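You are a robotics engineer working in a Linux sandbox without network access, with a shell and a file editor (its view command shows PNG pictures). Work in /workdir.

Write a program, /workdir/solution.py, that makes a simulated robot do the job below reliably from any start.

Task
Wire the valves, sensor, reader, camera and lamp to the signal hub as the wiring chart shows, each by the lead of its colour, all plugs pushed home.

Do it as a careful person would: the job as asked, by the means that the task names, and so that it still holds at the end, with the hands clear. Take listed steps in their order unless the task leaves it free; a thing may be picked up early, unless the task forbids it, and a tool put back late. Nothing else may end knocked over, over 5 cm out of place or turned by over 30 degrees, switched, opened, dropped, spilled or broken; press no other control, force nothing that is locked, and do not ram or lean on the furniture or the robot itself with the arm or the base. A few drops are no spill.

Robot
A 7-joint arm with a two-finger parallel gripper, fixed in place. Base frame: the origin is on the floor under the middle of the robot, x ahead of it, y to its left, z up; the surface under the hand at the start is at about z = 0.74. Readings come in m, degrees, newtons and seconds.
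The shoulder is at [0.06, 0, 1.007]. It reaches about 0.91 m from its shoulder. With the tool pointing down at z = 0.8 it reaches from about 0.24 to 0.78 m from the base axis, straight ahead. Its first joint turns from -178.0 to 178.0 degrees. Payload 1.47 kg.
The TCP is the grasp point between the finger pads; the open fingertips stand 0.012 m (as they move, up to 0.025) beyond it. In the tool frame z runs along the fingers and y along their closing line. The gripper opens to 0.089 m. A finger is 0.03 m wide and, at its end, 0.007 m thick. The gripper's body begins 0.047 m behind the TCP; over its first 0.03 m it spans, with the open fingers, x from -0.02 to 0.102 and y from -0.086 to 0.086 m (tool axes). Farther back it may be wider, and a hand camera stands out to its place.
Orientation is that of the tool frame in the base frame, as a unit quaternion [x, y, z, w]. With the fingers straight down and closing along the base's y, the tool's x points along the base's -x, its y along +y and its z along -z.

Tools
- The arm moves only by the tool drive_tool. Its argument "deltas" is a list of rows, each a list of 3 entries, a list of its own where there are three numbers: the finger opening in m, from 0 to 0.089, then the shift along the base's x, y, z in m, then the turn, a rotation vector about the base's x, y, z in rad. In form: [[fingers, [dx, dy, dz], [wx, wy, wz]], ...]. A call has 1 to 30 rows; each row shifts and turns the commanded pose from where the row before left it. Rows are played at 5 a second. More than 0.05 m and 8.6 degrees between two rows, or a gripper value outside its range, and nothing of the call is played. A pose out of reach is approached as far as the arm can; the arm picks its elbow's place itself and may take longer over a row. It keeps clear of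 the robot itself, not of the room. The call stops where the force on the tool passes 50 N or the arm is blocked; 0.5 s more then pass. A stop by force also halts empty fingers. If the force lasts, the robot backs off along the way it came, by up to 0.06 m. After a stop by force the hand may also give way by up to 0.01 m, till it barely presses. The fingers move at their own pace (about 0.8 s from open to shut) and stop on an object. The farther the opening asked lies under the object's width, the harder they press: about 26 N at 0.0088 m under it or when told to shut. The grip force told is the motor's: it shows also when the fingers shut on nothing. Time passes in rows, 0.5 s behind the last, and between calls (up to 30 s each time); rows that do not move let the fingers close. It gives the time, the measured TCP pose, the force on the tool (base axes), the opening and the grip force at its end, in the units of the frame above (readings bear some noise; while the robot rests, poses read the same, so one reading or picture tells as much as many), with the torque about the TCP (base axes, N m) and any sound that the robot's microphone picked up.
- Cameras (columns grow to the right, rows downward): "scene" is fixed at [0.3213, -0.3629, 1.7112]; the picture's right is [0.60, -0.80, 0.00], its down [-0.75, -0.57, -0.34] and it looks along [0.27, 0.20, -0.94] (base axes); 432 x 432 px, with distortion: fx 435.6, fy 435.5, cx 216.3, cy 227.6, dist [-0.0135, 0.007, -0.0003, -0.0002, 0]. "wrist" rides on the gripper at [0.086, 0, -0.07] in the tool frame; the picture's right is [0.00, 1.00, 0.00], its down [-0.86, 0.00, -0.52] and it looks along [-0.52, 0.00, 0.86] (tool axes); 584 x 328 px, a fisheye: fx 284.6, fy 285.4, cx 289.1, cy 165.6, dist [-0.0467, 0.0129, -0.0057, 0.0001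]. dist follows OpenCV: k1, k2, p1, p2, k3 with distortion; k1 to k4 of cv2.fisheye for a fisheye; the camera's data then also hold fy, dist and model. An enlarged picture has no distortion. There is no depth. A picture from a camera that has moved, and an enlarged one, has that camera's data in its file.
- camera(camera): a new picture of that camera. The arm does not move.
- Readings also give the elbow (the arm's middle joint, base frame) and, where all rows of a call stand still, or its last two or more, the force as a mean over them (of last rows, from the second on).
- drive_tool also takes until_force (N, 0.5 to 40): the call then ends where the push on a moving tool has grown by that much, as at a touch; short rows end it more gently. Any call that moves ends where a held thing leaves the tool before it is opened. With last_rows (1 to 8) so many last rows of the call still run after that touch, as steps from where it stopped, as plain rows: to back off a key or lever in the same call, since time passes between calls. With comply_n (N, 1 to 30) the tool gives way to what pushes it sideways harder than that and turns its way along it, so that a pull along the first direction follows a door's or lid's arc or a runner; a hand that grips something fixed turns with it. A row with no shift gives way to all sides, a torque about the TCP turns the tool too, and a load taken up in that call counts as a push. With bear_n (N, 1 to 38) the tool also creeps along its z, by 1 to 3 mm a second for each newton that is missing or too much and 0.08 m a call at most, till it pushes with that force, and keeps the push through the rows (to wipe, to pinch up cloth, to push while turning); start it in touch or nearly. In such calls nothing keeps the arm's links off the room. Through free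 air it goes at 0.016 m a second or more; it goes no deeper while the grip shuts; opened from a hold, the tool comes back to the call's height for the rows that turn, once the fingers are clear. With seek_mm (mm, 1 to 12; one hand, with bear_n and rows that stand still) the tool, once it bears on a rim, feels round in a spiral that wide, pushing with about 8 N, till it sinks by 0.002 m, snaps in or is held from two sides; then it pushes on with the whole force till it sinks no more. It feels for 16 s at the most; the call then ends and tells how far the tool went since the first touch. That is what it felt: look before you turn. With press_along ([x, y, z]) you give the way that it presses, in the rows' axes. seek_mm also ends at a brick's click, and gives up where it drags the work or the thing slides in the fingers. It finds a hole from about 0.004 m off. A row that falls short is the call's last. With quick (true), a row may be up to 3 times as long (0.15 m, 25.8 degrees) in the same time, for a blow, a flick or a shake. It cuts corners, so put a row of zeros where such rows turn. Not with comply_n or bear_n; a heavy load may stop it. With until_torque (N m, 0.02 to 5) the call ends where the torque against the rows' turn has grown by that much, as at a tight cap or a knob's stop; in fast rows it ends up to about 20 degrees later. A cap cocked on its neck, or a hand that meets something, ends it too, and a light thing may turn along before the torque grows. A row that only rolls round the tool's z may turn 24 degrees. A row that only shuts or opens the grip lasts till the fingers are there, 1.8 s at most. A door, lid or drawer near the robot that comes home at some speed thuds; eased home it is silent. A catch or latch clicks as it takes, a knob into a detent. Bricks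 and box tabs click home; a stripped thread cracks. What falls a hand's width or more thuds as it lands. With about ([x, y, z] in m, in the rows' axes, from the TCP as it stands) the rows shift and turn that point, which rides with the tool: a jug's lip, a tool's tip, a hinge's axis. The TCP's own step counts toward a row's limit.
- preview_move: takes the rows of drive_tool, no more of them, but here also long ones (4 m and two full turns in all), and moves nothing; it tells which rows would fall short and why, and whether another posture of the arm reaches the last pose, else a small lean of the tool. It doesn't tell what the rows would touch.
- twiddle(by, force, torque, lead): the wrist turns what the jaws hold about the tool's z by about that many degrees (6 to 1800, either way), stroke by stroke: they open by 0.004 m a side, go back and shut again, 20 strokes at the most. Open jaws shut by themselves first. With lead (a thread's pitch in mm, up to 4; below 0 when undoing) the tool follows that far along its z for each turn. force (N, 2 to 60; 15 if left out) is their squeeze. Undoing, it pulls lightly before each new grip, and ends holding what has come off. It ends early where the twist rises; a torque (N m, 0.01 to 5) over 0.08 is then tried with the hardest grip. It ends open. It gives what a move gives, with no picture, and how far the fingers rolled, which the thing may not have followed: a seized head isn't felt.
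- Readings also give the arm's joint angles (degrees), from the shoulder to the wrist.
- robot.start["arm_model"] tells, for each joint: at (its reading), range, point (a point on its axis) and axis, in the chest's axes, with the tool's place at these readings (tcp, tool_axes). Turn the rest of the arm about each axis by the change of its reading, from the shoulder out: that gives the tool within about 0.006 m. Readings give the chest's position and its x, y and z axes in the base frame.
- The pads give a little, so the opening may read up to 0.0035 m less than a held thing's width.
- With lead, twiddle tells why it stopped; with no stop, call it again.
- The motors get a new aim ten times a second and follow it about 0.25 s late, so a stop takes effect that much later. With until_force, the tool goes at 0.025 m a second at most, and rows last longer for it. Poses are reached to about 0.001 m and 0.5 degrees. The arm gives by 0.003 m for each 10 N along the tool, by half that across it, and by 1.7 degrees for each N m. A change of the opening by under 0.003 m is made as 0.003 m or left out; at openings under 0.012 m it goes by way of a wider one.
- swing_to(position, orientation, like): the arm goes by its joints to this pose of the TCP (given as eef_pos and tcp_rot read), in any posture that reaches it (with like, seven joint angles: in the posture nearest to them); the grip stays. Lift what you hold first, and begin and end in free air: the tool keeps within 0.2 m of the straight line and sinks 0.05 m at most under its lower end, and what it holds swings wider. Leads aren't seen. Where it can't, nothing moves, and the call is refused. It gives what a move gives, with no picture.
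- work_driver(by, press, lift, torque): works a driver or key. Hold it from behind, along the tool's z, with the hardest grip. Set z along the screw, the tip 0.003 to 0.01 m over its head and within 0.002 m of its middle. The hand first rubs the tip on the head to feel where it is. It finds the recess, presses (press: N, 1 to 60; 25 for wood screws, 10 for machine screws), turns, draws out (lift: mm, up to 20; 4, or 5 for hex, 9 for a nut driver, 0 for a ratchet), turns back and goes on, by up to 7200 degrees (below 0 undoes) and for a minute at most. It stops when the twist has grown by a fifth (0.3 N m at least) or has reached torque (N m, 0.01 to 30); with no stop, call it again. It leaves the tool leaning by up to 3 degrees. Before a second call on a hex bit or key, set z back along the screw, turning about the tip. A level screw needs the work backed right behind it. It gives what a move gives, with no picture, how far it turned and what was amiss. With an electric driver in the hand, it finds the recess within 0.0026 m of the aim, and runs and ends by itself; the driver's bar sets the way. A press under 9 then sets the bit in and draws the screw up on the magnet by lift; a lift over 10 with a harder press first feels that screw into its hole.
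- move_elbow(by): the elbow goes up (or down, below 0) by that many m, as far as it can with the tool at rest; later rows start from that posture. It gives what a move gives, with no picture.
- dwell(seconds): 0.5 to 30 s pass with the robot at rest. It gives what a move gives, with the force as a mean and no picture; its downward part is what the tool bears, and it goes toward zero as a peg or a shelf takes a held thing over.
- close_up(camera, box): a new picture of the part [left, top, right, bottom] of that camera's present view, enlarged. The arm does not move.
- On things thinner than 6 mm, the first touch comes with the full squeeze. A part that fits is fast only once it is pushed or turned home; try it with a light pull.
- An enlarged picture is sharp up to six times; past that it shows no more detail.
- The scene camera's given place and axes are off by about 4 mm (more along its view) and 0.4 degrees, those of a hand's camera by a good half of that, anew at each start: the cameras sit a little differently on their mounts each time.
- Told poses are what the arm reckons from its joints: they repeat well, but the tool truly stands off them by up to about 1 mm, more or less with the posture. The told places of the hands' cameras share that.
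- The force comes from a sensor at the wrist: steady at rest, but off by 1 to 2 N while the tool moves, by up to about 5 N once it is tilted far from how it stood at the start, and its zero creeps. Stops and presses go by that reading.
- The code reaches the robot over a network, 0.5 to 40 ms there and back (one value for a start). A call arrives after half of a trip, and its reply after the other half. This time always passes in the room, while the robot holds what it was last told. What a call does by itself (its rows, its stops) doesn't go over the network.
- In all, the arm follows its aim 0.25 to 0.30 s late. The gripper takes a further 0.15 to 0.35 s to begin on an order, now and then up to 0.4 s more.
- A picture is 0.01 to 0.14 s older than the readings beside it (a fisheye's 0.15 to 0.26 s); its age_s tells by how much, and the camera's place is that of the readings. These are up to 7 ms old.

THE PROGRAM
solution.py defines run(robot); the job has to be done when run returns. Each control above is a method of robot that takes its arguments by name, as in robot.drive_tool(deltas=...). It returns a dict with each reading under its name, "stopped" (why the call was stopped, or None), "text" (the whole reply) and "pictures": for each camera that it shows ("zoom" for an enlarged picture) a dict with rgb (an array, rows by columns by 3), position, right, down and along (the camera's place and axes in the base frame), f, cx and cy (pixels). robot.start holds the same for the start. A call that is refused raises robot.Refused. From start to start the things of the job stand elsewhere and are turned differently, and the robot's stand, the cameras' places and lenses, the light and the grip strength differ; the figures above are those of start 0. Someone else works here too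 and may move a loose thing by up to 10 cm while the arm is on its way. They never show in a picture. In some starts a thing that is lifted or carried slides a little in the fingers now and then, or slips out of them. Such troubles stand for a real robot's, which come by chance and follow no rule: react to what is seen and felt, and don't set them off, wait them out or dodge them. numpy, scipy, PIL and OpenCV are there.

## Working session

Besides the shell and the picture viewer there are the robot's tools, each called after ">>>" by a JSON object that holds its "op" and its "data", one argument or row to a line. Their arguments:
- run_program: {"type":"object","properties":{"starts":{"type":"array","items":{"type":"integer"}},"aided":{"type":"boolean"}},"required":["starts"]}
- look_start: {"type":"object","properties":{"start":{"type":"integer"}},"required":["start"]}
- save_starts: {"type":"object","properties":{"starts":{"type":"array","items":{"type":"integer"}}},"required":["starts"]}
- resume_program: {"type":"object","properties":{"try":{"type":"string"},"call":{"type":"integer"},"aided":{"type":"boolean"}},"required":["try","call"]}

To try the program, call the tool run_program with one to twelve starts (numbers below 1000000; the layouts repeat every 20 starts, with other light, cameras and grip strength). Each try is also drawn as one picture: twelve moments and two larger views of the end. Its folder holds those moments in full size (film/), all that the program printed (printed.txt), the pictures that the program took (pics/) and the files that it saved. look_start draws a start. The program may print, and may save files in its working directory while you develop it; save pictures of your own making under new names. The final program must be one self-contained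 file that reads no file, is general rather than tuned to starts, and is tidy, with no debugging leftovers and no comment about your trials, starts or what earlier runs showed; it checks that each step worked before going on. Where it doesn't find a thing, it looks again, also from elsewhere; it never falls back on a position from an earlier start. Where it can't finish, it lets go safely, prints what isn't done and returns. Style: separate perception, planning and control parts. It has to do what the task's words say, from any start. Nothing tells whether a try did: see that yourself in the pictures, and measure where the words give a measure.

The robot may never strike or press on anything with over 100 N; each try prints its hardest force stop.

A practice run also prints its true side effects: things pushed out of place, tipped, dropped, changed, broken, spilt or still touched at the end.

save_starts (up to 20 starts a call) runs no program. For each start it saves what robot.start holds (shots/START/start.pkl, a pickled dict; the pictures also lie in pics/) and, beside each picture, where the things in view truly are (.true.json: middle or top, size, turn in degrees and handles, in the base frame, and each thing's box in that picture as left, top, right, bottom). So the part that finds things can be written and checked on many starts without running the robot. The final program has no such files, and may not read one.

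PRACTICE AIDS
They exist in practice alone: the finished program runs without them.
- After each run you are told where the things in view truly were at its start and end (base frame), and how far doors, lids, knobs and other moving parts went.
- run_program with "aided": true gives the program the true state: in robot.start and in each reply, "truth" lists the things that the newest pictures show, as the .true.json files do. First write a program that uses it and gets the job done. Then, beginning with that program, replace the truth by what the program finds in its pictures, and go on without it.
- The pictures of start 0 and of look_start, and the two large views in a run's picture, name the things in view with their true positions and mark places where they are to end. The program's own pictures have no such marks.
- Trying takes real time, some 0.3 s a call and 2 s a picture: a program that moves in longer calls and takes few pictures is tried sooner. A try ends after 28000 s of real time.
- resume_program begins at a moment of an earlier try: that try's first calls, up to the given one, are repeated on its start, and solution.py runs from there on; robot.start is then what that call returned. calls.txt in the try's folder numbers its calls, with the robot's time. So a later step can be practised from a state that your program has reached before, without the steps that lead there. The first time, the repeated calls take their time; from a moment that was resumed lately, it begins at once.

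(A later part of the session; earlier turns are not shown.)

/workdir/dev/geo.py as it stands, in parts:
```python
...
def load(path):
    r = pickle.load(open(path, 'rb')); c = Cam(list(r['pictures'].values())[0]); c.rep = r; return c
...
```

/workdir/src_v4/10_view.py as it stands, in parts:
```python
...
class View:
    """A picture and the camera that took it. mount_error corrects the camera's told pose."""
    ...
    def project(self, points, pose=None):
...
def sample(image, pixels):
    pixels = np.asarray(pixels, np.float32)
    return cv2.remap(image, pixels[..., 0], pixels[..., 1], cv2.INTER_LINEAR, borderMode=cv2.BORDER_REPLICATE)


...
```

View /workdir/dev/a.png

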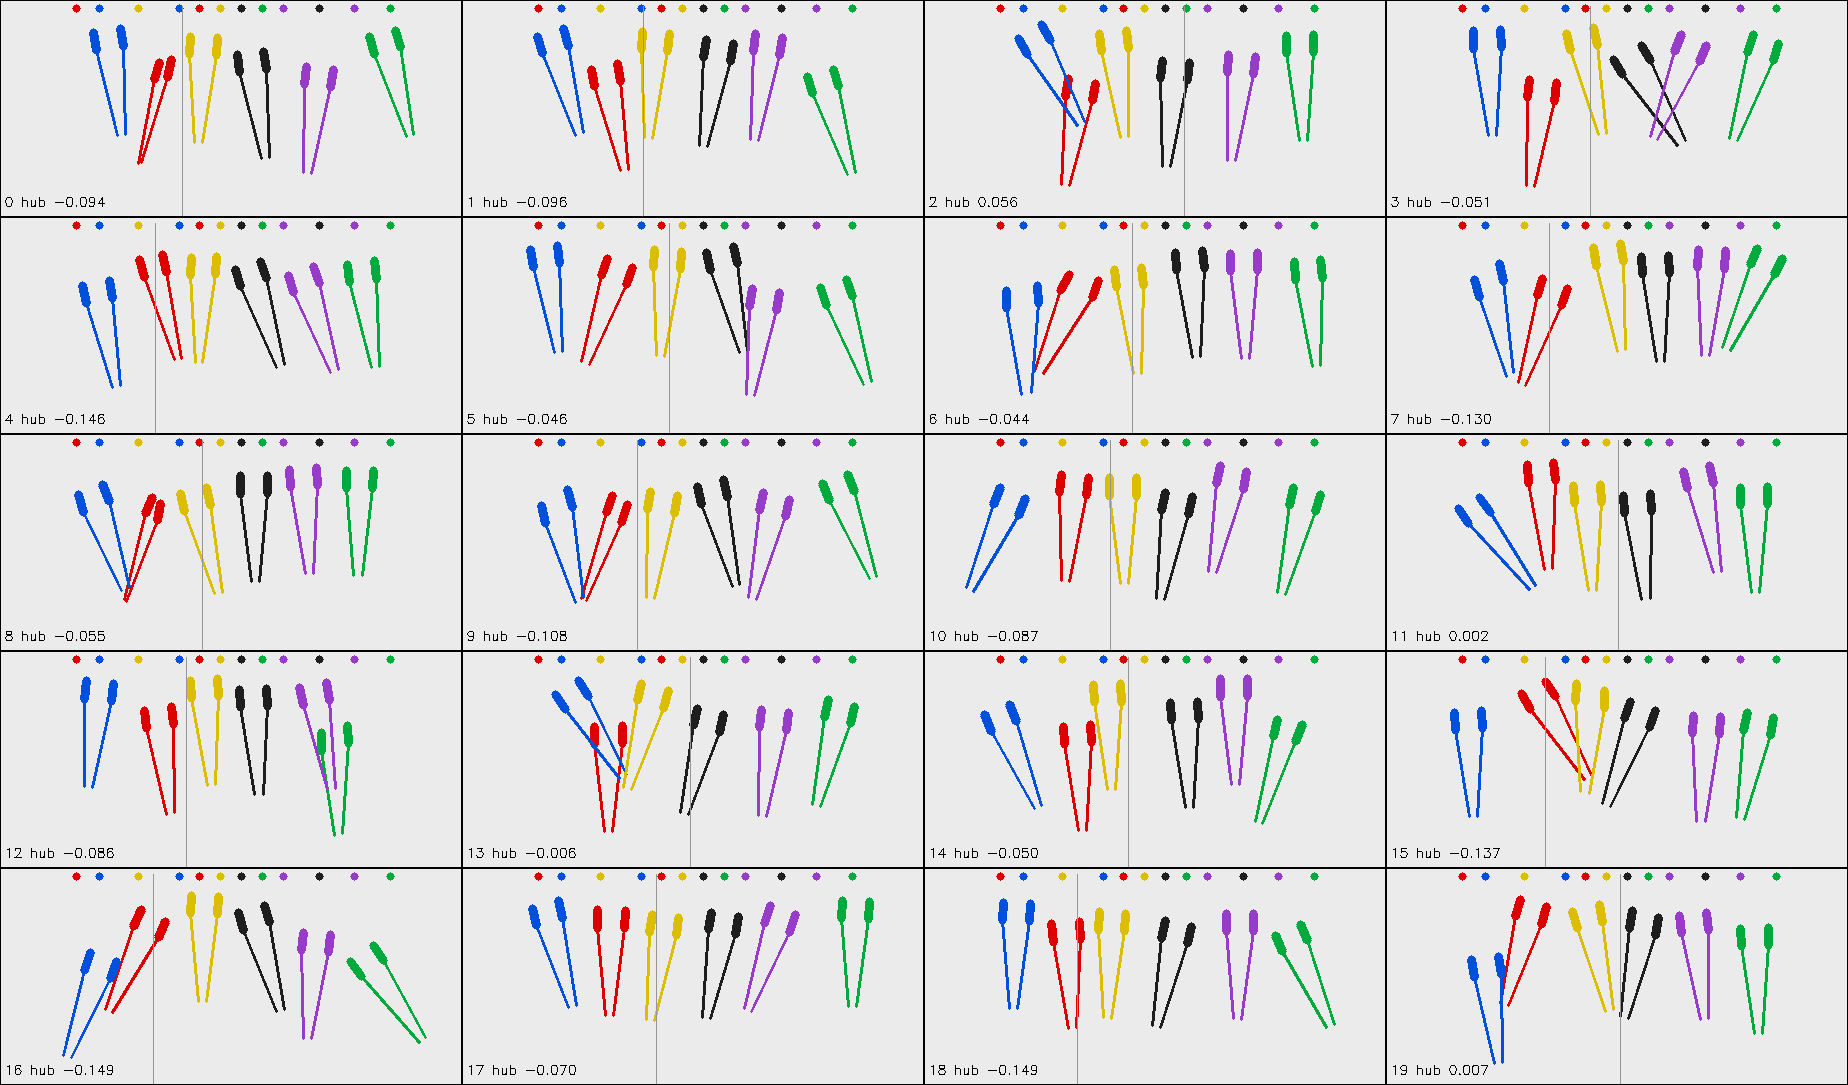

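View /workdir/start0/pics/000_scene.png

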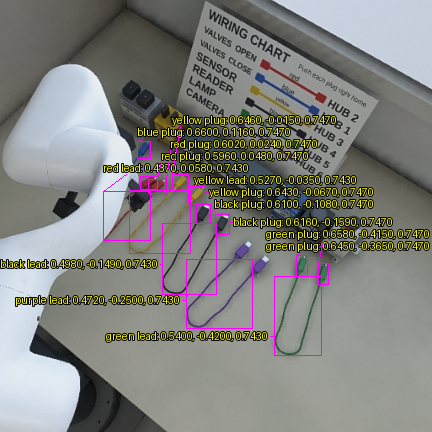

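```bash
cd /workdir/dev && ls ../shots | head -30 | tr '\n' ' '; python - <<'E'
from lib import *
s=pickle.load(open(sorted(glob.glob('/workdir/shots/*/start.pkl'))[0],'rb'))
print([ (j['range']) for j in s['arm_model']['joints']] if 'joints' in s['arm_model'] else s['arm_model'])
ims=[]
for k in (0,2,4,5,11,13,16,19):
    s=pickle.load(open(f'/workdir/shots/{k}/start.pkl','rb')); v=View(s['pictures']['scene'])
    y,x=np.meshgrid(np.arange(.8,-.9,-.004),np.arange(1.1,0.,-.004))
    im=sample(v.rgb,v.project(np.stack([x,y,0*x+.74],-1))); im=np.ascontiguousarray(np.clip(im,0,255).astype(np.uint8)[...,::-1])
    for yy in (.4,0,-.4): cv2.line(im,(int((.8-yy)/.004),0),(int((.8-yy)/.004),400),(255,0,255),1)
    for xx in (.3,): cv2.line(im,(0,int((1.1-xx)/.004)),(900,int((1.1-xx)/.004)),(255,0,255),1)
    ims.append(im)
cv2.imwrite('a.png',np.vstack([np.hstack(ims[i:i+4]) for i in (0,4)]))
E
grep -n "flip\|like" *.py | head
```

```text
0 1 10 11 12 13 14 15 16 17 18 19 2 3 4 5 6 7 8 9 {'at': [81.56, -40.3, -66.29, 118.76, -36.75, 81.99, -152.68], 'range': [[-175.0, 175.0], [-116.0, 118.0], [-175.0, 175.0], [-3.0, 181.0], [-175.0, 175.0], [-95.0, 178.0], [-175.0, 175.0]], 'point': [[0.06, 0.0, 0.0], [0.06, 0.0, 0.0], [0.0322, -0.1874, 0.2235], [0.0821, -0.1786, 0.2371], [0.4122, -0.0595, 0.251], [0.4122, -0.0595, 0.251], [0.4797, -0.0245, 0.1541]], 'axis': [[0.0, 0.0, 1.0], [-0.9892, 0.1467, 0.0], [-0.0949, -0.6397, 0.7627], [-0.2954, 0.7498, 0.5921], [0.879, 0.4561, -0.139], [-0.4606, 0.8876, -0.0005], [0.0006, -0.0003, -1.0]], 'slides': [False, False, False, False, False, False, False], 'tcp': [0.4798, -0.0246, 0.0043], 'tool_axes': [[-1.0, -0.0019, -0.0006], [-0.0019, 1.0, -0.0003], [0.0006, -0.0003, -1.0]]}
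base.py:34:def swing(a, p, R, like=None):
base.py:35:    kw = {} if like is None else {'like': like}
layouts.py:7:    rgb=sample(sc.rgb,sc.project(np.stack([X,Y,0*X+.818],-1))); hl=hue_likeness(rgb)
t13.py:29:        L=np.stack([np.max([m.likeness[k] for k in HUES if k!=c],0),m.likeness[c] if c!='black' else 0*m.seen,m.likeness['black']],-1)*255
t15.py:15:        L=np.stack([np.max([m.likeness[k] for k in HUES if k!=c],0),m.likeness[c] if c!='black' else 0*m.seen,m.likeness['black']],-1)*255
t16.py:11:        L=np.stack([thin*m.likeness['black'],np.max([m.likeness[k] for k in HUES],0)*.5,m.likeness['black']*.6],-1)*255
```

View /workdir/dev/a.png

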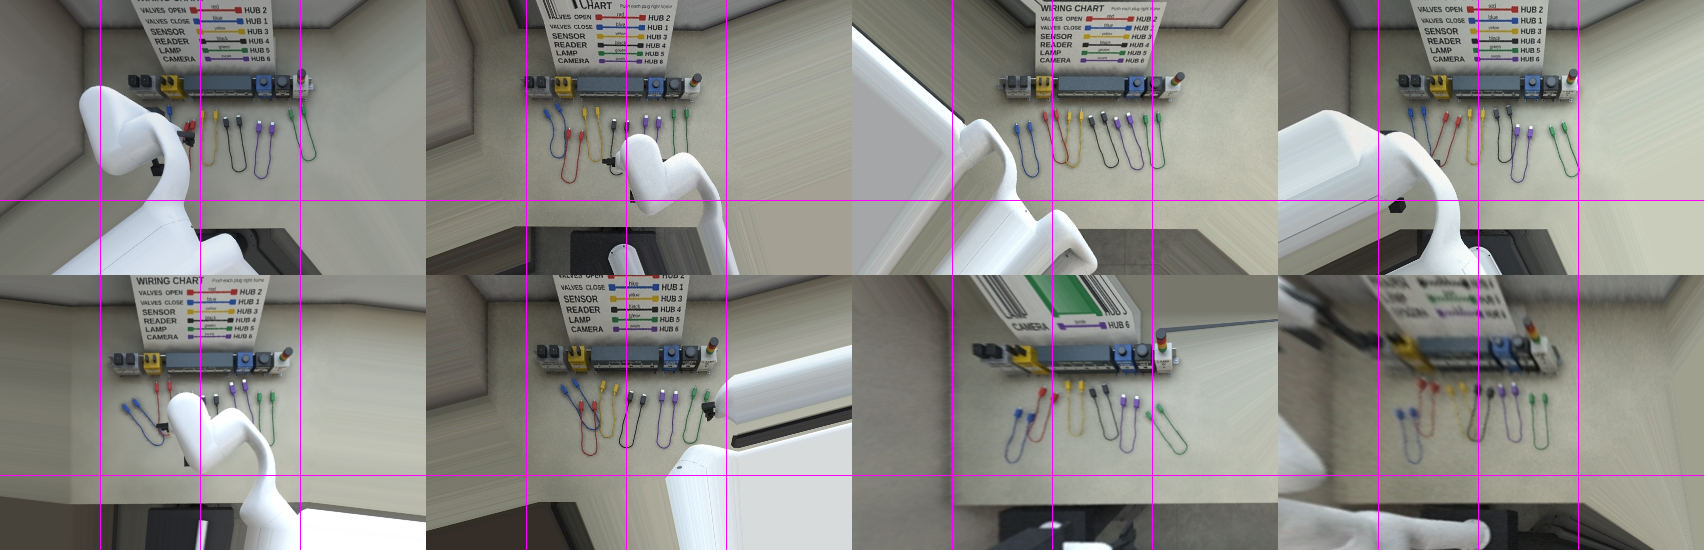

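```bash
cd /workdir && wc -l src/*.py && cat src/00_head.py src/50_plan.py src/55_order.py
```

```text
  257 src/00_head.py
   93 src/10_view.py
  144 src/20_rail.py
   96 src/30_chart.py
  261 src/40_plugs.py
  209 src/50_plan.py
  188 src/55_order.py
  145 src/60_hand.py
  150 src/62_look.py
  183 src/65_handle.py
  195 src/70_job.py
 1921 total
"""Wire the devices on the rail to the signal hub as the wiring chart shows.

Perception   finds the sockets, calibrates the hand camera on them, reads the chart and fits a
             model of a plug to its outline, on the table and between the fingers.
Planning     picks the order of the leads, a grip that is clear of everything, and the arm's posture.
Control      moves the hand, takes a plug and pushes it home by force.
The job at the end of the file ties the three together and checks each step.

Lengths are in metres, angles in degrees. Poses are 4 x 4 matrices. A plug's frame lies in the middle
of its body's front face and a socket's frame in the middle of its mouth; both have x along the
way in and z up.
"""
import functools
import itertools
from dataclasses import dataclass, field

import cv2
import numpy as np
from scipy import ndimage
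from scipy.optimize import least_squares, linear_sum_assignment
from scipy.spatial.transform import Rotation
from scipy.special import ndtr

# ======================================================================================
# The parts
# ======================================================================================

TABLE_GUESS = 0.74
SOCKET_HEIGHT = 0.040
HUB_PITCH = 0.040
HUB_PLACES = (2.5 - np.arange(6)) * HUB_PITCH
HOUSING_HEIGHT = 0.082
BAND_HEIGHT = 0.0183

BODY_LENGTH = 0.032
BODY_HEIGHT = 0.015
BODY_ROUNDING = 0.003
BOOT_LENGTH = 0.011
BOOT_RADII = (0.00475, 0.00285)
PLUG_LENGTH = BODY_LENGTH + BOOT_LENGTH
CORD_RADIUS = 0.002
CORD_LEG = 0.17
SAME_PLUG = 0.013

FINGER_REACH = 0.0245
FINGER_HALF_WIDTH = 0.015
WIDE_OPEN = 0.089

HUES = {"red": 357.0, "yellow": 48.0, "green": 138.0, "blue": 221.0, "purple": 268.0}
COLOURS = (*HUES, "black")


@dataclass(frozen=True)
class PlugKind:
    """A kind of plug: the mouth of its socket, the width of its body, the length of its tip."""
    mouth: tuple
    width: float
    tip: float
    keyed: bool


PLUG_KINDS = (
    PlugKind((0.0065, 0.0065), 0.015, 0.0095, False),
    PlugKind((0.0045, 0.0045), 0.015, 0.0140, False),
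    PlugKind((0.0134, 0.0057), 0.019, 0.0090, True),
    PlugKind((0.0131, 0.0092), 0.019, 0.0130, True),
)


@dataclass(eq=False)
class Socket:
    """A socket: whether a plug is in it, whether that was seen to be home, and what it has taken to fill it."""
    pose: np.ndarray
    kind: PlugKind
    name: str = "a socket"
    filled: bool = False
    home: bool = False
    setbacks: int = 0
    tows: int = 0
    unplugs: int = 0
    grips: list = field(default_factory=list)

    def gap(self, plug):
        """How far a plug stands out."""
        return -(invert(self.pose) @ plug)[0, 3]


@dataclass(eq=False)
class Lead:
    """A row of the chart, and where its loose plugs were last seen. Its sockets are listed from left to right."""
    colour: str
    sockets: list
    last_seen: list = field(default_factory=list)

    @property
    def kind(self):
        return self.sockets[0].kind

    @property
    def open_sockets(self):
        return [socket for socket in self.sockets if not socket.filled]

    @property
    def missing(self):
        return max(len(self.open_sockets) - len(self.last_seen), 0)

    def nearest(self, plug):
        return min(self.last_seen, key=lambda old: apart(old, plug), default=None)

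    def is_new(self, plug):
        return all(apart(old, plug) > 2 * SAME_PLUG for old in self.last_seen)

    def note(self, found):
        """Keep the loose plugs that were just seen, each in place of the nearest that was seen before."""
        def offset(old):
            return min((apart(old, new) for new in found), default=np.inf)

        others = sorted((old for old in self.last_seen if offset(old) > SAME_PLUG), key=offset, reverse=True)
        self.last_seen = (found + others)[:len(self.open_sockets)]

    def forget(self, plug):
        self.last_seen = [old for old in self.last_seen if old is not self.nearest(plug)]


@dataclass(eq=False)
class Step:
    """A loose plug and the socket that it is meant for. A keyed plug may lie on its narrow side."""
    lead: Lead
    plug: np.ndarray
    socket: Socket
    on_side: bool = False

    @property
    def width(self):
        return BODY_HEIGHT if self.on_side else self.lead.kind.width


@dataclass
class Rail:
    """The row of housings. Its frame lies in their common front face, at the middle of the hub."""
    pose: np.ndarray
    hub: list
    devices: list

    @property
    def sockets(self):
        return self.hub + self.devices

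    @property
    def table(self):
        return self.pose[2, 3] - SOCKET_HEIGHT

    @property
    def yaw(self):
        return yaw_of(self.pose)

    @property
    def ends(self):
        places = [self.along(socket.pose) for socket in self.sockets]
        return min(places) - 0.035, max(places) + 0.035

    def along(self, pose):
        """How far to the left of the hub's middle a pose lies."""
        return (invert(self.pose) @ pose)[1, 3]

    def lying(self, plug):
        """The pose of a plug that lies flat on the table under this one."""
        return level((*plug[:2, 3], self.table + BODY_HEIGHT / 2), yaw_of(plug))


class Trouble(Exception):
    """A step did not work."""


def attempt(step, *arguments):
    """Do a step. Gives its result, or None after telling what went wrong; a fit may also fail on an odd picture."""
    try:
        return step(*arguments)
    except (Trouble, ValueError, cv2.error) as trouble:
        print(f"Setback: {trouble}.")
        return None


# ======================================================================================
# Geometry
# ======================================================================================

def frame(position=(0.0, 0.0, 0.0), rotation=np.eye(3)):
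    pose = np.eye(4)
    pose[:3, :3], pose[:3, 3] = rotation, position
    return pose


def shift(x=0.0, y=0.0, z=0.0):
    return frame((x, y, z))


def turn(axis, degrees):
    return frame(rotation=Rotation.from_euler(axis, degrees, degrees=True).as_matrix())


def nudge(vector):
    """The pose of a shift and a rotation vector in radians."""
    return frame(vector[:3], cv2.Rodrigues(np.array(vector[3:], float))[0])


def invert(pose):
    return frame(-pose[:3, :3].T @ pose[:3, 3], pose[:3, :3].T)


def apply(pose, points):
    return np.asarray(points, float) @ pose[:3, :3].T + pose[:3, 3]


def rotation_between(start, end):
    """The rotation vector, in base axes and radians, that turns one pose into the other."""
    return Rotation.from_matrix(end[:3, :3] @ start[:3, :3].T).as_rotvec()


def distance(a, b):
    return float(np.linalg.norm(a[:3, 3] - b[:3, 3]))


def apart(plug, other):
    """The distance between the middles of two plugs' bodies."""
    return distance(plug @ shift(-BODY_LENGTH / 2), other @ shift(-BODY_LENGTH / 2))


def yaw_of(pose):
    return bearing(pose[:, 0])


def bearing(point):
    return float(np.degrees(np.arctan2(point[1], point[0])))


def level(position, yaw):
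    return frame(position) @ turn("z", yaw)


def leaning(lean):
    """The tool in a level frame: fingers down, camera behind, the wrist leaning back."""
    return turn("y", 180.0 - lean)


def flattened(pose):
    return level(pose[:3, 3], yaw_of(pose))


def wrapped(degrees):
    return (degrees + 180) % 360 - 180


def grid(*axes):
    return np.stack(np.meshgrid(*axes, indexing="ij"), -1).reshape(-1, len(axes))


# ======================================================================================
# Planning: postures and grips
# ======================================================================================

ELBOW_RIGHT = (-85, 65, 85, 120, -80, 55, -130)
ELBOW_LEFT = (85, 65, -85, 120, 80, 55, 130)
TWIST_LIMIT = 27.0
OVER_TABLE = 0.0018
OVER_CORDS = 0.0048
HALF_WAY_UP = 0.009
HANGING = 0.011
BEST_LEAN = 17.0
BODY_GRIPS = (0.0195, 0.025, 0.030, 0.035)
TOW_GRIPS = (0.004, 0.012, 0.020, 0.028, 0.037, 0.049, 0.055)
GAPS = (0.006, 0.0035, 0.0018)
RELEASE_GAP = 0.008
SEARCHED_SPACE = ((-0.085, 0.025, 0.002), (-0.032, 0.0321, 0.001), (0.002, 0.045, 0.002))


@dataclass
class Grip:
    """The tool's pose around a plug, the opening to come down with, the thickness that the fingers
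    should shut on, and how bad the choice is."""
    tool: np.ndarray
    opening: float
    thickness: float
    cost: float

    @property
    def on_boot(self):
        return self.thickness < BODY_HEIGHT


def block(low, high, step):
    return grid(*[np.linspace(a, b, int(np.ceil((b - a) / step)) + 1) for a, b in zip(low, high)])


@functools.cache
def gripper_points(opening):
    """Points that fill the gripper, in the tool's frame."""
    inner = opening / 2
    half = np.vstack([
        block((-FINGER_HALF_WIDTH, inner, 0.016), (FINGER_HALF_WIDTH, inner + 0.007, FINGER_REACH), 0.005),
        block((-FINGER_HALF_WIDTH, inner, -0.015), (FINGER_HALF_WIDTH, inner + 0.012, 0.016), 0.007),
        block((-0.012, inner, -0.030), (0.012, inner + 0.026, -0.015), 0.013),
        block((-0.020, 0.0, -0.047), (0.020, 0.065, -0.030), 0.02),
        block((-0.028, 0.0, -0.120), (0.028, 0.050, -0.047), 0.028),
        block((-0.058, 0.0, -0.120), (-0.030, 0.018, -0.080), 0.02),
        block((0.070, 0.0, -0.100), (0.107, 0.045, -0.067), 0.04)])
    return np.vstack([half, half * [1, -1, 1]])


def plug_boxes(pose, width):
    """A plug as obstacles, each a frame with a low and a high corner."""
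    half, boot = BODY_HEIGHT / 2, BOOT_RADII[0] - 0.001
    return [(pose, (-BODY_LENGTH, -width / 2, -half), (0.0, width / 2, half)),
            (pose, (-PLUG_LENGTH, -boot, -boot), (-BODY_LENGTH, boot, boot))]


def rail_boxes(rail, but=None):
    """The housings, what may stand on the devices, the chart behind them and the plugs that are in."""
    floor = rail.pose @ shift(z=-SOCKET_HEIGHT)
    low, high = rail.ends
    boxes = [(floor, (0.0, low - 0.02, 0.0), (0.2, high + 0.02, HOUSING_HEIGHT)),
             (floor, (0.065, low, 0.0), (0.3, high, 0.2))]
    boxes += [(socket.pose, (0.008, -0.035, 0.0), (0.1, 0.035, 0.125)) for socket in rail.devices]
    for socket in rail.sockets:
        if socket.filled and socket is not but:
            boxes += plug_boxes(socket.pose, socket.kind.width)
    return boxes


def least_distance(points, boxes):
    """How near points come to the obstacles, below zero where they are inside one."""
    least, middle = np.inf, frame(points.mean(0))
    for pose, low, high in boxes:
        if distance(pose, middle) < 0.15 + np.linalg.norm(np.subtract(high, low)):
            local = apply(invert(pose), points)
            least = min(least, np.maximum(low - local, local - high).max(1).min())
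    return least


def clearance(tool, opening, boxes):
    return least_distance(apply(tool, gripper_points(round(opening, 4))), boxes)


def least_lean(point):
    """The lean that the arm needs to get the tool out to a place."""
    return float(np.interp(np.hypot(point[0], point[1]), (0.75, 0.84), (0.0, 20.0)))


def in_reach(tool):
    outward = np.degrees(np.arcsin(tool[:2, 2] @ tool[:2, 3] / np.linalg.norm(tool[:2, 3])))
    return np.linalg.norm(tool[:2, 3]) < 0.755 + 0.0045 * outward


def room_to_turn(posture, tools):
    """How many degrees the last joint has to spare at the worst of these poses."""
    twists = [wrapped(bearing(tool[:3, 3]) - yaw_of(tool @ turn("z", 90)) + 90) for tool in tools]
    return TWIST_LIMIT + (min(twists) if posture is ELBOW_RIGHT else -max(twists))


def choose_posture(tools, present):
    """The side for the elbow that leaves the last joint room for all these poses."""
    if present is not None and room_to_turn(present, tools) > 5:
        return present
    return max((ELBOW_RIGHT, ELBOW_LEFT), key=lambda posture: room_to_turn(posture, tools))


def tool_around(plug, floor, back, lean, side=0.0):
    """The tool with its fingertips on both sides of a plug, their middle this far back from its front,
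    their lowest corner no lower than floor."""
    underside = apply(plug, [-min(back, BODY_LENGTH), 0, 0])[2] - BODY_HEIGHT / 2
    height = max(floor, underside + 0.0005) + FINGER_HALF_WIDTH * np.sin(np.radians(lean)) - plug[2, 3]
    return flattened(plug) @ shift(-back, side, height) @ leaning(lean) @ shift(z=-FINGER_REACH)


def contact_share(tool, plug):
    """How much of the flat of the plug's side the pads cover."""
    flat = BODY_HEIGHT / 2 - BODY_ROUNDING
    side = block((BODY_ROUNDING - BODY_LENGTH, 0, -flat), (-BODY_ROUNDING, 0, flat), 0.001)
    local = apply(invert(tool) @ plug, side)
    return float(np.mean((np.abs(local[:, 0]) < FINGER_HALF_WIDTH) & (local[:, 2] < FINGER_REACH - 0.001)))


def thickness_at(back, width):
    """What the fingers shut on when their middle is this far back from a plug's front."""
    on_boot = back - FINGER_HALF_WIDTH - BODY_LENGTH
    return width if on_boot < 0 else 2 * float(np.interp(on_boot, (0, BOOT_LENGTH), BOOT_RADII))


def seated_grip(plug, lead):
    """The grip on a plug that is in a socket."""
    tool = tool_around(plug, plug[2, 3] - BODY_HEIGHT / 2 + OVER_TABLE, 0.021, BEST_LEAN)
    return Grip(tool, lead.kind.width + RELEASE_GAP, lead.kind.width, 0.0)


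class Surroundings:
    """A step's plug and what is around it: solid things as boxes, cords as clutter in the maps."""

    def __init__(self, step, rail, boxes, maps):
        self.step, self.plug, self.lead, self.rail, self.boxes = step, step.plug, step.lead, rail, boxes
        ground = level((*self.plug[:2, 3], rail.table), yaw_of(self.plug))
        points = grid(*(np.arange(*span) for span in SEARCHED_SPACE))
        x, y, z = points.T
        parts = np.array_split(apply(ground, points), 4)
        clutter = {colour: np.concatenate([clutter_at(maps, part, [colour]) for part in parts]) for colour in COLOURS}
        own_half_width = np.where(x > -BODY_LENGTH - 0.004, self.lead.kind.width / 2, 0.005)
        clutter[self.lead.colour] *= np.abs(y) > own_half_width + 0.003
        above = (x > -0.055) & (x < 0.0) & (np.abs(y) < self.lead.kind.width / 2 + 0.013) & (z > HANGING)
        self.hanging = {colour: min(amount[above].sum() / 40, 1.0) for colour, amount in clutter.items()}
        clutter = np.max(list(clutter.values()), axis=0)
        self.points, self.clutter = points[clutter > 0.1], clutter[clutter > 0.1]

    def cords(self, back, lean, right, left):
        """How much cord lies on the table, and how much hangs above it, where the fingers come down
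        between right and left of the plug's axis; each from 0 to 1."""
        x, y, z = self.points.T
        off_middle = np.abs(x + back + z * np.tan(np.radians(lean)))
        swept = (off_middle < FINGER_HALF_WIDTH + 0.002) & (y > -right) & (y < left)
        return (min(self.clutter[swept & (z < 0.003)].sum() / 12, 1.0),
                min(self.clutter[swept & (z > HANGING)].sum() / 40, 1.0))

    def grips(self, back, lean):
        """The ways to come down around the plug at one place and lean. What was tried before costs more."""
        thickness = thickness_at(back, self.step.width)
        heights = (HALF_WAY_UP,) if self.step.on_side and thickness == BODY_HEIGHT else (OVER_TABLE, OVER_CORDS)
        for left, right, height in itertools.product(GAPS, GAPS, heights):
            tool = tool_around(self.plug, self.rail.table + height, back, lean, (left - right) / 2)
            opening = thickness + left + right
            room = clearance(tool, opening, self.boxes)
            if room > 0.0 and in_reach(tool):
                lying, hanging = self.cords(back, lean, *(thickness / 2 + gap + 0.007 for gap in (right, left)))
                tried = sum(np.exp(-distance(tool, grip.tool) / 0.01) for grip in self.step.socket.grips)
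                cost = (0.0005 / min(left, right, room + 0.0005) + 0.0001 / max(left, right) + 1.5 * hanging
                        + (0.8 if height == OVER_TABLE else 0.1) * lying + 0.5 * tried)
                yield Grip(tool, opening, thickness, cost)


def plan_grip(around):
    """The best grip by which a plug can be taken and pushed into its socket, or None."""
    plug, socket, grips = around.plug, around.step.socket, []
    fixed = rail_boxes(around.rail, but=socket)
    for back, lean in itertools.product(BODY_GRIPS, (5, 10, 15, 20, 25)):
        tool = tool_around(plug, around.rail.table + OVER_TABLE, back, lean)
        seated = socket.pose @ invert(plug) @ tool
        if (not in_reach(seated) or room_to_turn(choose_posture([tool, seated], None), [tool, seated]) < 0
                or clearance(seated, around.lead.kind.width + RELEASE_GAP, fixed) < 0.002):
            continue
        for grip in around.grips(back, lean):
            share = contact_share(grip.tool, plug)
            grip.cost += 1.2 * max(0.5 - share, 0.0) + 0.015 * abs(lean - BEST_LEAN)
            if share > 0.15:
                grips.append(grip)
    return min(grips, key=lambda grip: grip.cost, default=None)


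def plan_tow(around):
    """The best grip for dragging a plug out into the open, by its body or its boot, or None."""
    grips = []
    for back, lean in itertools.product(TOW_GRIPS, (0, 7, 14)):
        for grip in around.grips(back, lean):
            corner = apply(grip.tool, (-FINGER_HALF_WIDTH, 0.0, FINGER_REACH))[2] - around.plug[2, 3]
            grip.cost += 0.15 + 60 * max(corner + 0.002, 0.0) if grip.on_boot else 0.0
            if grip.on_boot or contact_share(grip.tool, around.plug) > 0.12:
                grips.append(grip)
    return min(grips, key=lambda grip: grip.cost, default=None)


# ======================================================================================
# Planning: the order of the plugs
# ======================================================================================

LIKELY_COVERED = 0.25
TIPPING = 45.0


def bend_between(seated, other):
    """Where the middle of a cord lies, seen from above, when its plugs have two poses: it makes a V."""
    first, second = (apply(pose, (-PLUG_LENGTH, 0.0, 0.0))[:2] for pose in (seated, other))
    span = np.linalg.norm(second - first) + 1e-6
    away = (second - first)[::-1] * [-1, 1] / span
    away *= -np.sign(away @ seated[:2, 0])
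    return (first + second) / 2 + away * np.sqrt(max(CORD_LEG ** 2 - span ** 2 / 4, 0.0))


def hanging_cord(seated, drift):
    """Points along a plug in a socket and its cord, which drifts aside at an angle, and how unsure each is."""
    t = np.linspace(0, 1, 30)[:, None]
    cord = 2 * t * (1 - t) * [-0.05, 0.0, 0.0] + t ** 2 * apply(turn("z", drift), (-CORD_LEG, 0.0, 0.0))
    points = np.vstack([np.outer(np.linspace(0, -PLUG_LENGTH, 8), [1, 0, 0]), cord - [PLUG_LENGTH, 0, 0]])
    return apply(seated, points), 0.002 + 0.08 * np.append(np.zeros(8), np.linalg.norm(cord, axis=1))


def cord_from(socket, lead, loose=None):
    """The cord that hangs from a socket while the lead's other plug lies loose at a pose, or else is in too."""
    other = next(end.pose for end in lead.sockets if end is not socket) if loose is None else loose
    bend = apply(invert(socket.pose @ shift(-PLUG_LENGTH)), (*bend_between(socket.pose, other), 0.0))
    limit = 90 if loose is None else 18
    return hanging_cord(socket.pose, np.clip(bearing(-bend), -limit, limit))


def present_cords(leads):
    """The cord that hangs from each filled socket, by lead and socket."""
    return {(lead, socket): cord_from(socket, lead, next(iter(lead.last_seen), None))
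            for lead in leads for socket in lead.sockets if socket.filled}


def cover(cords, plug, width):
    """How likely cords are to be in the way of the fingers at a plug, or to be lifted with it."""
    chances = [0.0]
    for points, spread in cords:
        x, y, _ = apply(invert(flattened(plug)), points).T
        beside = ndtr(-np.maximum(np.abs(x + 0.025) - 0.021, np.abs(y) - width / 2 - 0.012) / spread)
        behind = ndtr((0.008 - np.abs(y)) / spread) * ramp(x, -0.12, -0.06) * (x < 0)
        chances.append(np.max(beside + 0.25 * behind))
    return float(max(chances))


def worst_cover(leads, step, hanging):
    """The lead and the filled socket whose cord most likely hangs over a step's plug, or None.
    hanging tells how much of each colour was seen there."""
    chances = {(lead, socket): cover([cord], step.plug, step.lead.kind.width) + 0.5 * hanging.get(lead.colour, 0.0)
               - distance(socket.pose, step.plug) for (lead, socket), cord in present_cords(leads).items()}
    worst = max(chances, key=chances.get, default=None)
    return worst if worst and chances[worst] > 0.15 else None


def crosses(cords, start, end):
    """Whether the straight way of a plug between two poses meets any of the cords."""
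    way = [frame(share * (end[:3, 3] - start[:3, 3])) @ start for share in np.linspace(0.3, 1.0, 6)]
    return any(cover(cords, plug, 0.0) > 0.4 for plug in way)


def awkwardness(plug, socket):
    """How near the last joint comes to its stop on the way from a plug to a socket: 0 with room to spare."""
    tools = [flattened(plug) @ leaning(BEST_LEAN), socket.pose @ leaning(BEST_LEAN)]
    return max(12.0 - room_to_turn(choose_posture(tools, None), tools), 0.0) / 20


def steps_of(leads, rail):
    """What is left to do. A lead's left plug belongs to its left socket."""
    return [Step(lead, plug, socket) for lead in leads for plug, socket in
            zip(sorted(lead.last_seen, key=lambda plug: -rail.along(plug)), lead.open_sockets)]


class Plan:
    """Steps in the order in which the fewest cords come to hang over loose plugs, and the cost of that order."""

    def __init__(self, steps, hand_place):
        self.mates = {a: b for a, b in itertools.permutations(steps, 2) if a.lead is b.lead}
        self.cords, self.harm, self.rest = map(functools.cache, (self.cords, self.harm, self.rest))

        def urge(option):
            cost, (first, *_) = option
            return cost + 0.05 * distance(first.plug, hand_place) + 0.3 * first.socket.setbacks

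        options = [self.starting(step, frozenset(steps)) for step in steps]
        self.cost, self.steps = min(options, key=urge, default=(0.0, ()))

    def is_first(self, step, left):
        return self.mates.get(step) in left

    def cords(self, step, first):
        """The lead's cords after a step, which may be the first or the second for that lead."""
        if first:
            return [cord_from(step.socket, step.lead, self.mates[step].plug)]
        return [cord_from(socket, step.lead) for socket in step.lead.sockets]

    def lying(self, step, first):
        """How a plug lies at its turn: a lead's second plug swings round when the first is carried off."""
        if first or step not in self.mates:
            return step.plug
        middle = apply(step.plug, (-BODY_LENGTH / 2, 0.0, 0.0))
        bend = bend_between(self.mates[step].socket.pose, step.plug)
        swing = wrapped(bearing(middle[:2] - bend) - yaw_of(step.plug))
        return level(middle, yaw_of(step.plug) + 0.75 * swing) @ shift(BODY_LENGTH / 2)

    def harm(self, step, first, other, other_first):
        """How likely a step is to cover another step's plug, and what that and a hemmed in socket cost."""
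        cords, width = self.cords(step, first), other.lead.kind.width
        chance = cover(cords, self.lying(other, other_first), width)
        cost = min(chance, LIKELY_COVERED) + 0.1 * chance
        if other.lead is step.lead:
            return chance, cost + 0.6 * min(awkwardness(self.lying(other, other_first), other.socket), 1.0)
        return chance, cost + 0.08 * cover(cords, other.socket.pose @ shift(-0.03), width)

    def harms(self, step, left):
        return {other: self.harm(step, self.is_first(step, left), other, self.is_first(other, left)) for other in left}

    def starting(self, step, steps):
        """The cost and the order of the best way to do some steps that begins with one of them."""
        left = steps - {step}
        cost, order = self.rest(left)
        return sum(cost for _, cost in self.harms(step, left).values()) + 0.98 * cost, (step, *order)

    def rest(self, steps):
        return min((self.starting(step, steps) for step in steps), key=lambda option: option[0], default=(0.0, ()))

    def threatened(self):
        """The step whose plug has to be moved aside before the first is done, or None."""
        chances = {other: chance - 0.3 * other.socket.tows - 0.1 * other.socket.setbacks
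                   for other, (chance, _) in self.harms(self.steps[0], frozenset(self.steps[1:])).items()}
        worst = max(chances, key=chances.get, default=None)
        return worst if worst and chances[worst] > LIKELY_COVERED else None

    def next_cords(self):
        return self.cords(self.steps[0], self.steps[0] in self.mates)


def roll_for(step, grip, posture):
    """The roll with which a plug is laid down: one that lay on its side is tipped towards the elbow, to fall flat."""
    return turn("x", TIPPING * (step.on_side and not grip.on_boot) * (1 if posture is ELBOW_RIGHT else -1))


def plan_spot(step, others, grip, cords, boxes, table_map, posture):
    """Where to lay a step's plug down: near by, with room for the fingers on both sides, out of the way
    of some cords, and so that it and the other steps cover each other least. It will point away from
    its own cord's middle."""
    lead, rail = step.lead, table_map.rail
    hold = roll_for(step, grip, posture) @ invert(flattened(step.plug)) @ grip.tool
    bend = apply(step.plug, (-PLUG_LENGTH - CORD_LEG, 0.0, 0.0))
    foreign = [colour for colour in COLOURS if colour != lead.colour]
    under = block((-0.045, -0.011, 0.0), (0.012, 0.011, 0.0), 0.003)
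    beside = block((-0.040, -0.024, 0.0), (0.0, 0.024, 0.0), 0.003)
    seated = [socket for socket in lead.sockets if socket.filled and socket is not step.socket]
    mate = next((other.plug for other in others if other.lead is lead),
                next(socket.pose for socket in lead.sockets if socket is not step.socket))
    side = 1 if step.socket is lead.sockets[0] else -1

    def cost_of(spot):
        clutter = sum(clutter_at([table_map], apply(spot, zone), foreign, 0.3).mean() for zone in (under, beside))
        covered = cover(cords, spot, lead.kind.width + 0.008)
        own = [hanging_cord(spot, 0.0)] + [cord_from(socket, lead, spot) for socket in seated]
        covering = sum(cover(own, other.plug, other.lead.kind.width) for other in others)
        move = (invert(step.plug) @ spot)[:2, 3]
        crossed = side * (rail.along(spot) - rail.along(mate)) < 0
        return (4 * clutter + 2 * covered + covering + awkwardness(spot, step.socket) + crossed
                + 3 * np.linalg.norm(move) + 3 * max(-move[0], 0.0) + (np.linalg.norm(move) < 0.015))

    def feasible(spot):
        tool = spot @ hold
        return (distance(spot, mate) < 0.3 and in_reach(tool) and room_to_turn(posture, [tool]) > 0
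                and clearance(tool, grip.opening, boxes) > 0.001
                and least_distance(apply(spot, np.vstack([under, beside])), boxes) > 0.005)

    places = grid(np.arange(-0.04, -0.17, -0.02), rail.along(step.plug) + np.arange(-0.12, 0.121, 0.006),
                  [BODY_HEIGHT / 2 - SOCKET_HEIGHT])
    best = []
    for spot in sorted((level(place, bearing(place - bend)) for place in apply(rail.pose, places)), key=cost_of):
        if len(best) < 12 and all(distance(spot, other) > 0.015 for other in best) and feasible(spot):
            best.append(spot)
    if not best:
        raise Trouble(f"there is no free place for the {lead.colour} plug")
    return min(best, key=lambda spot: cost_of(spot) + 3 * Plan([Step(lead, spot, step.socket), *others], spot).cost)
```

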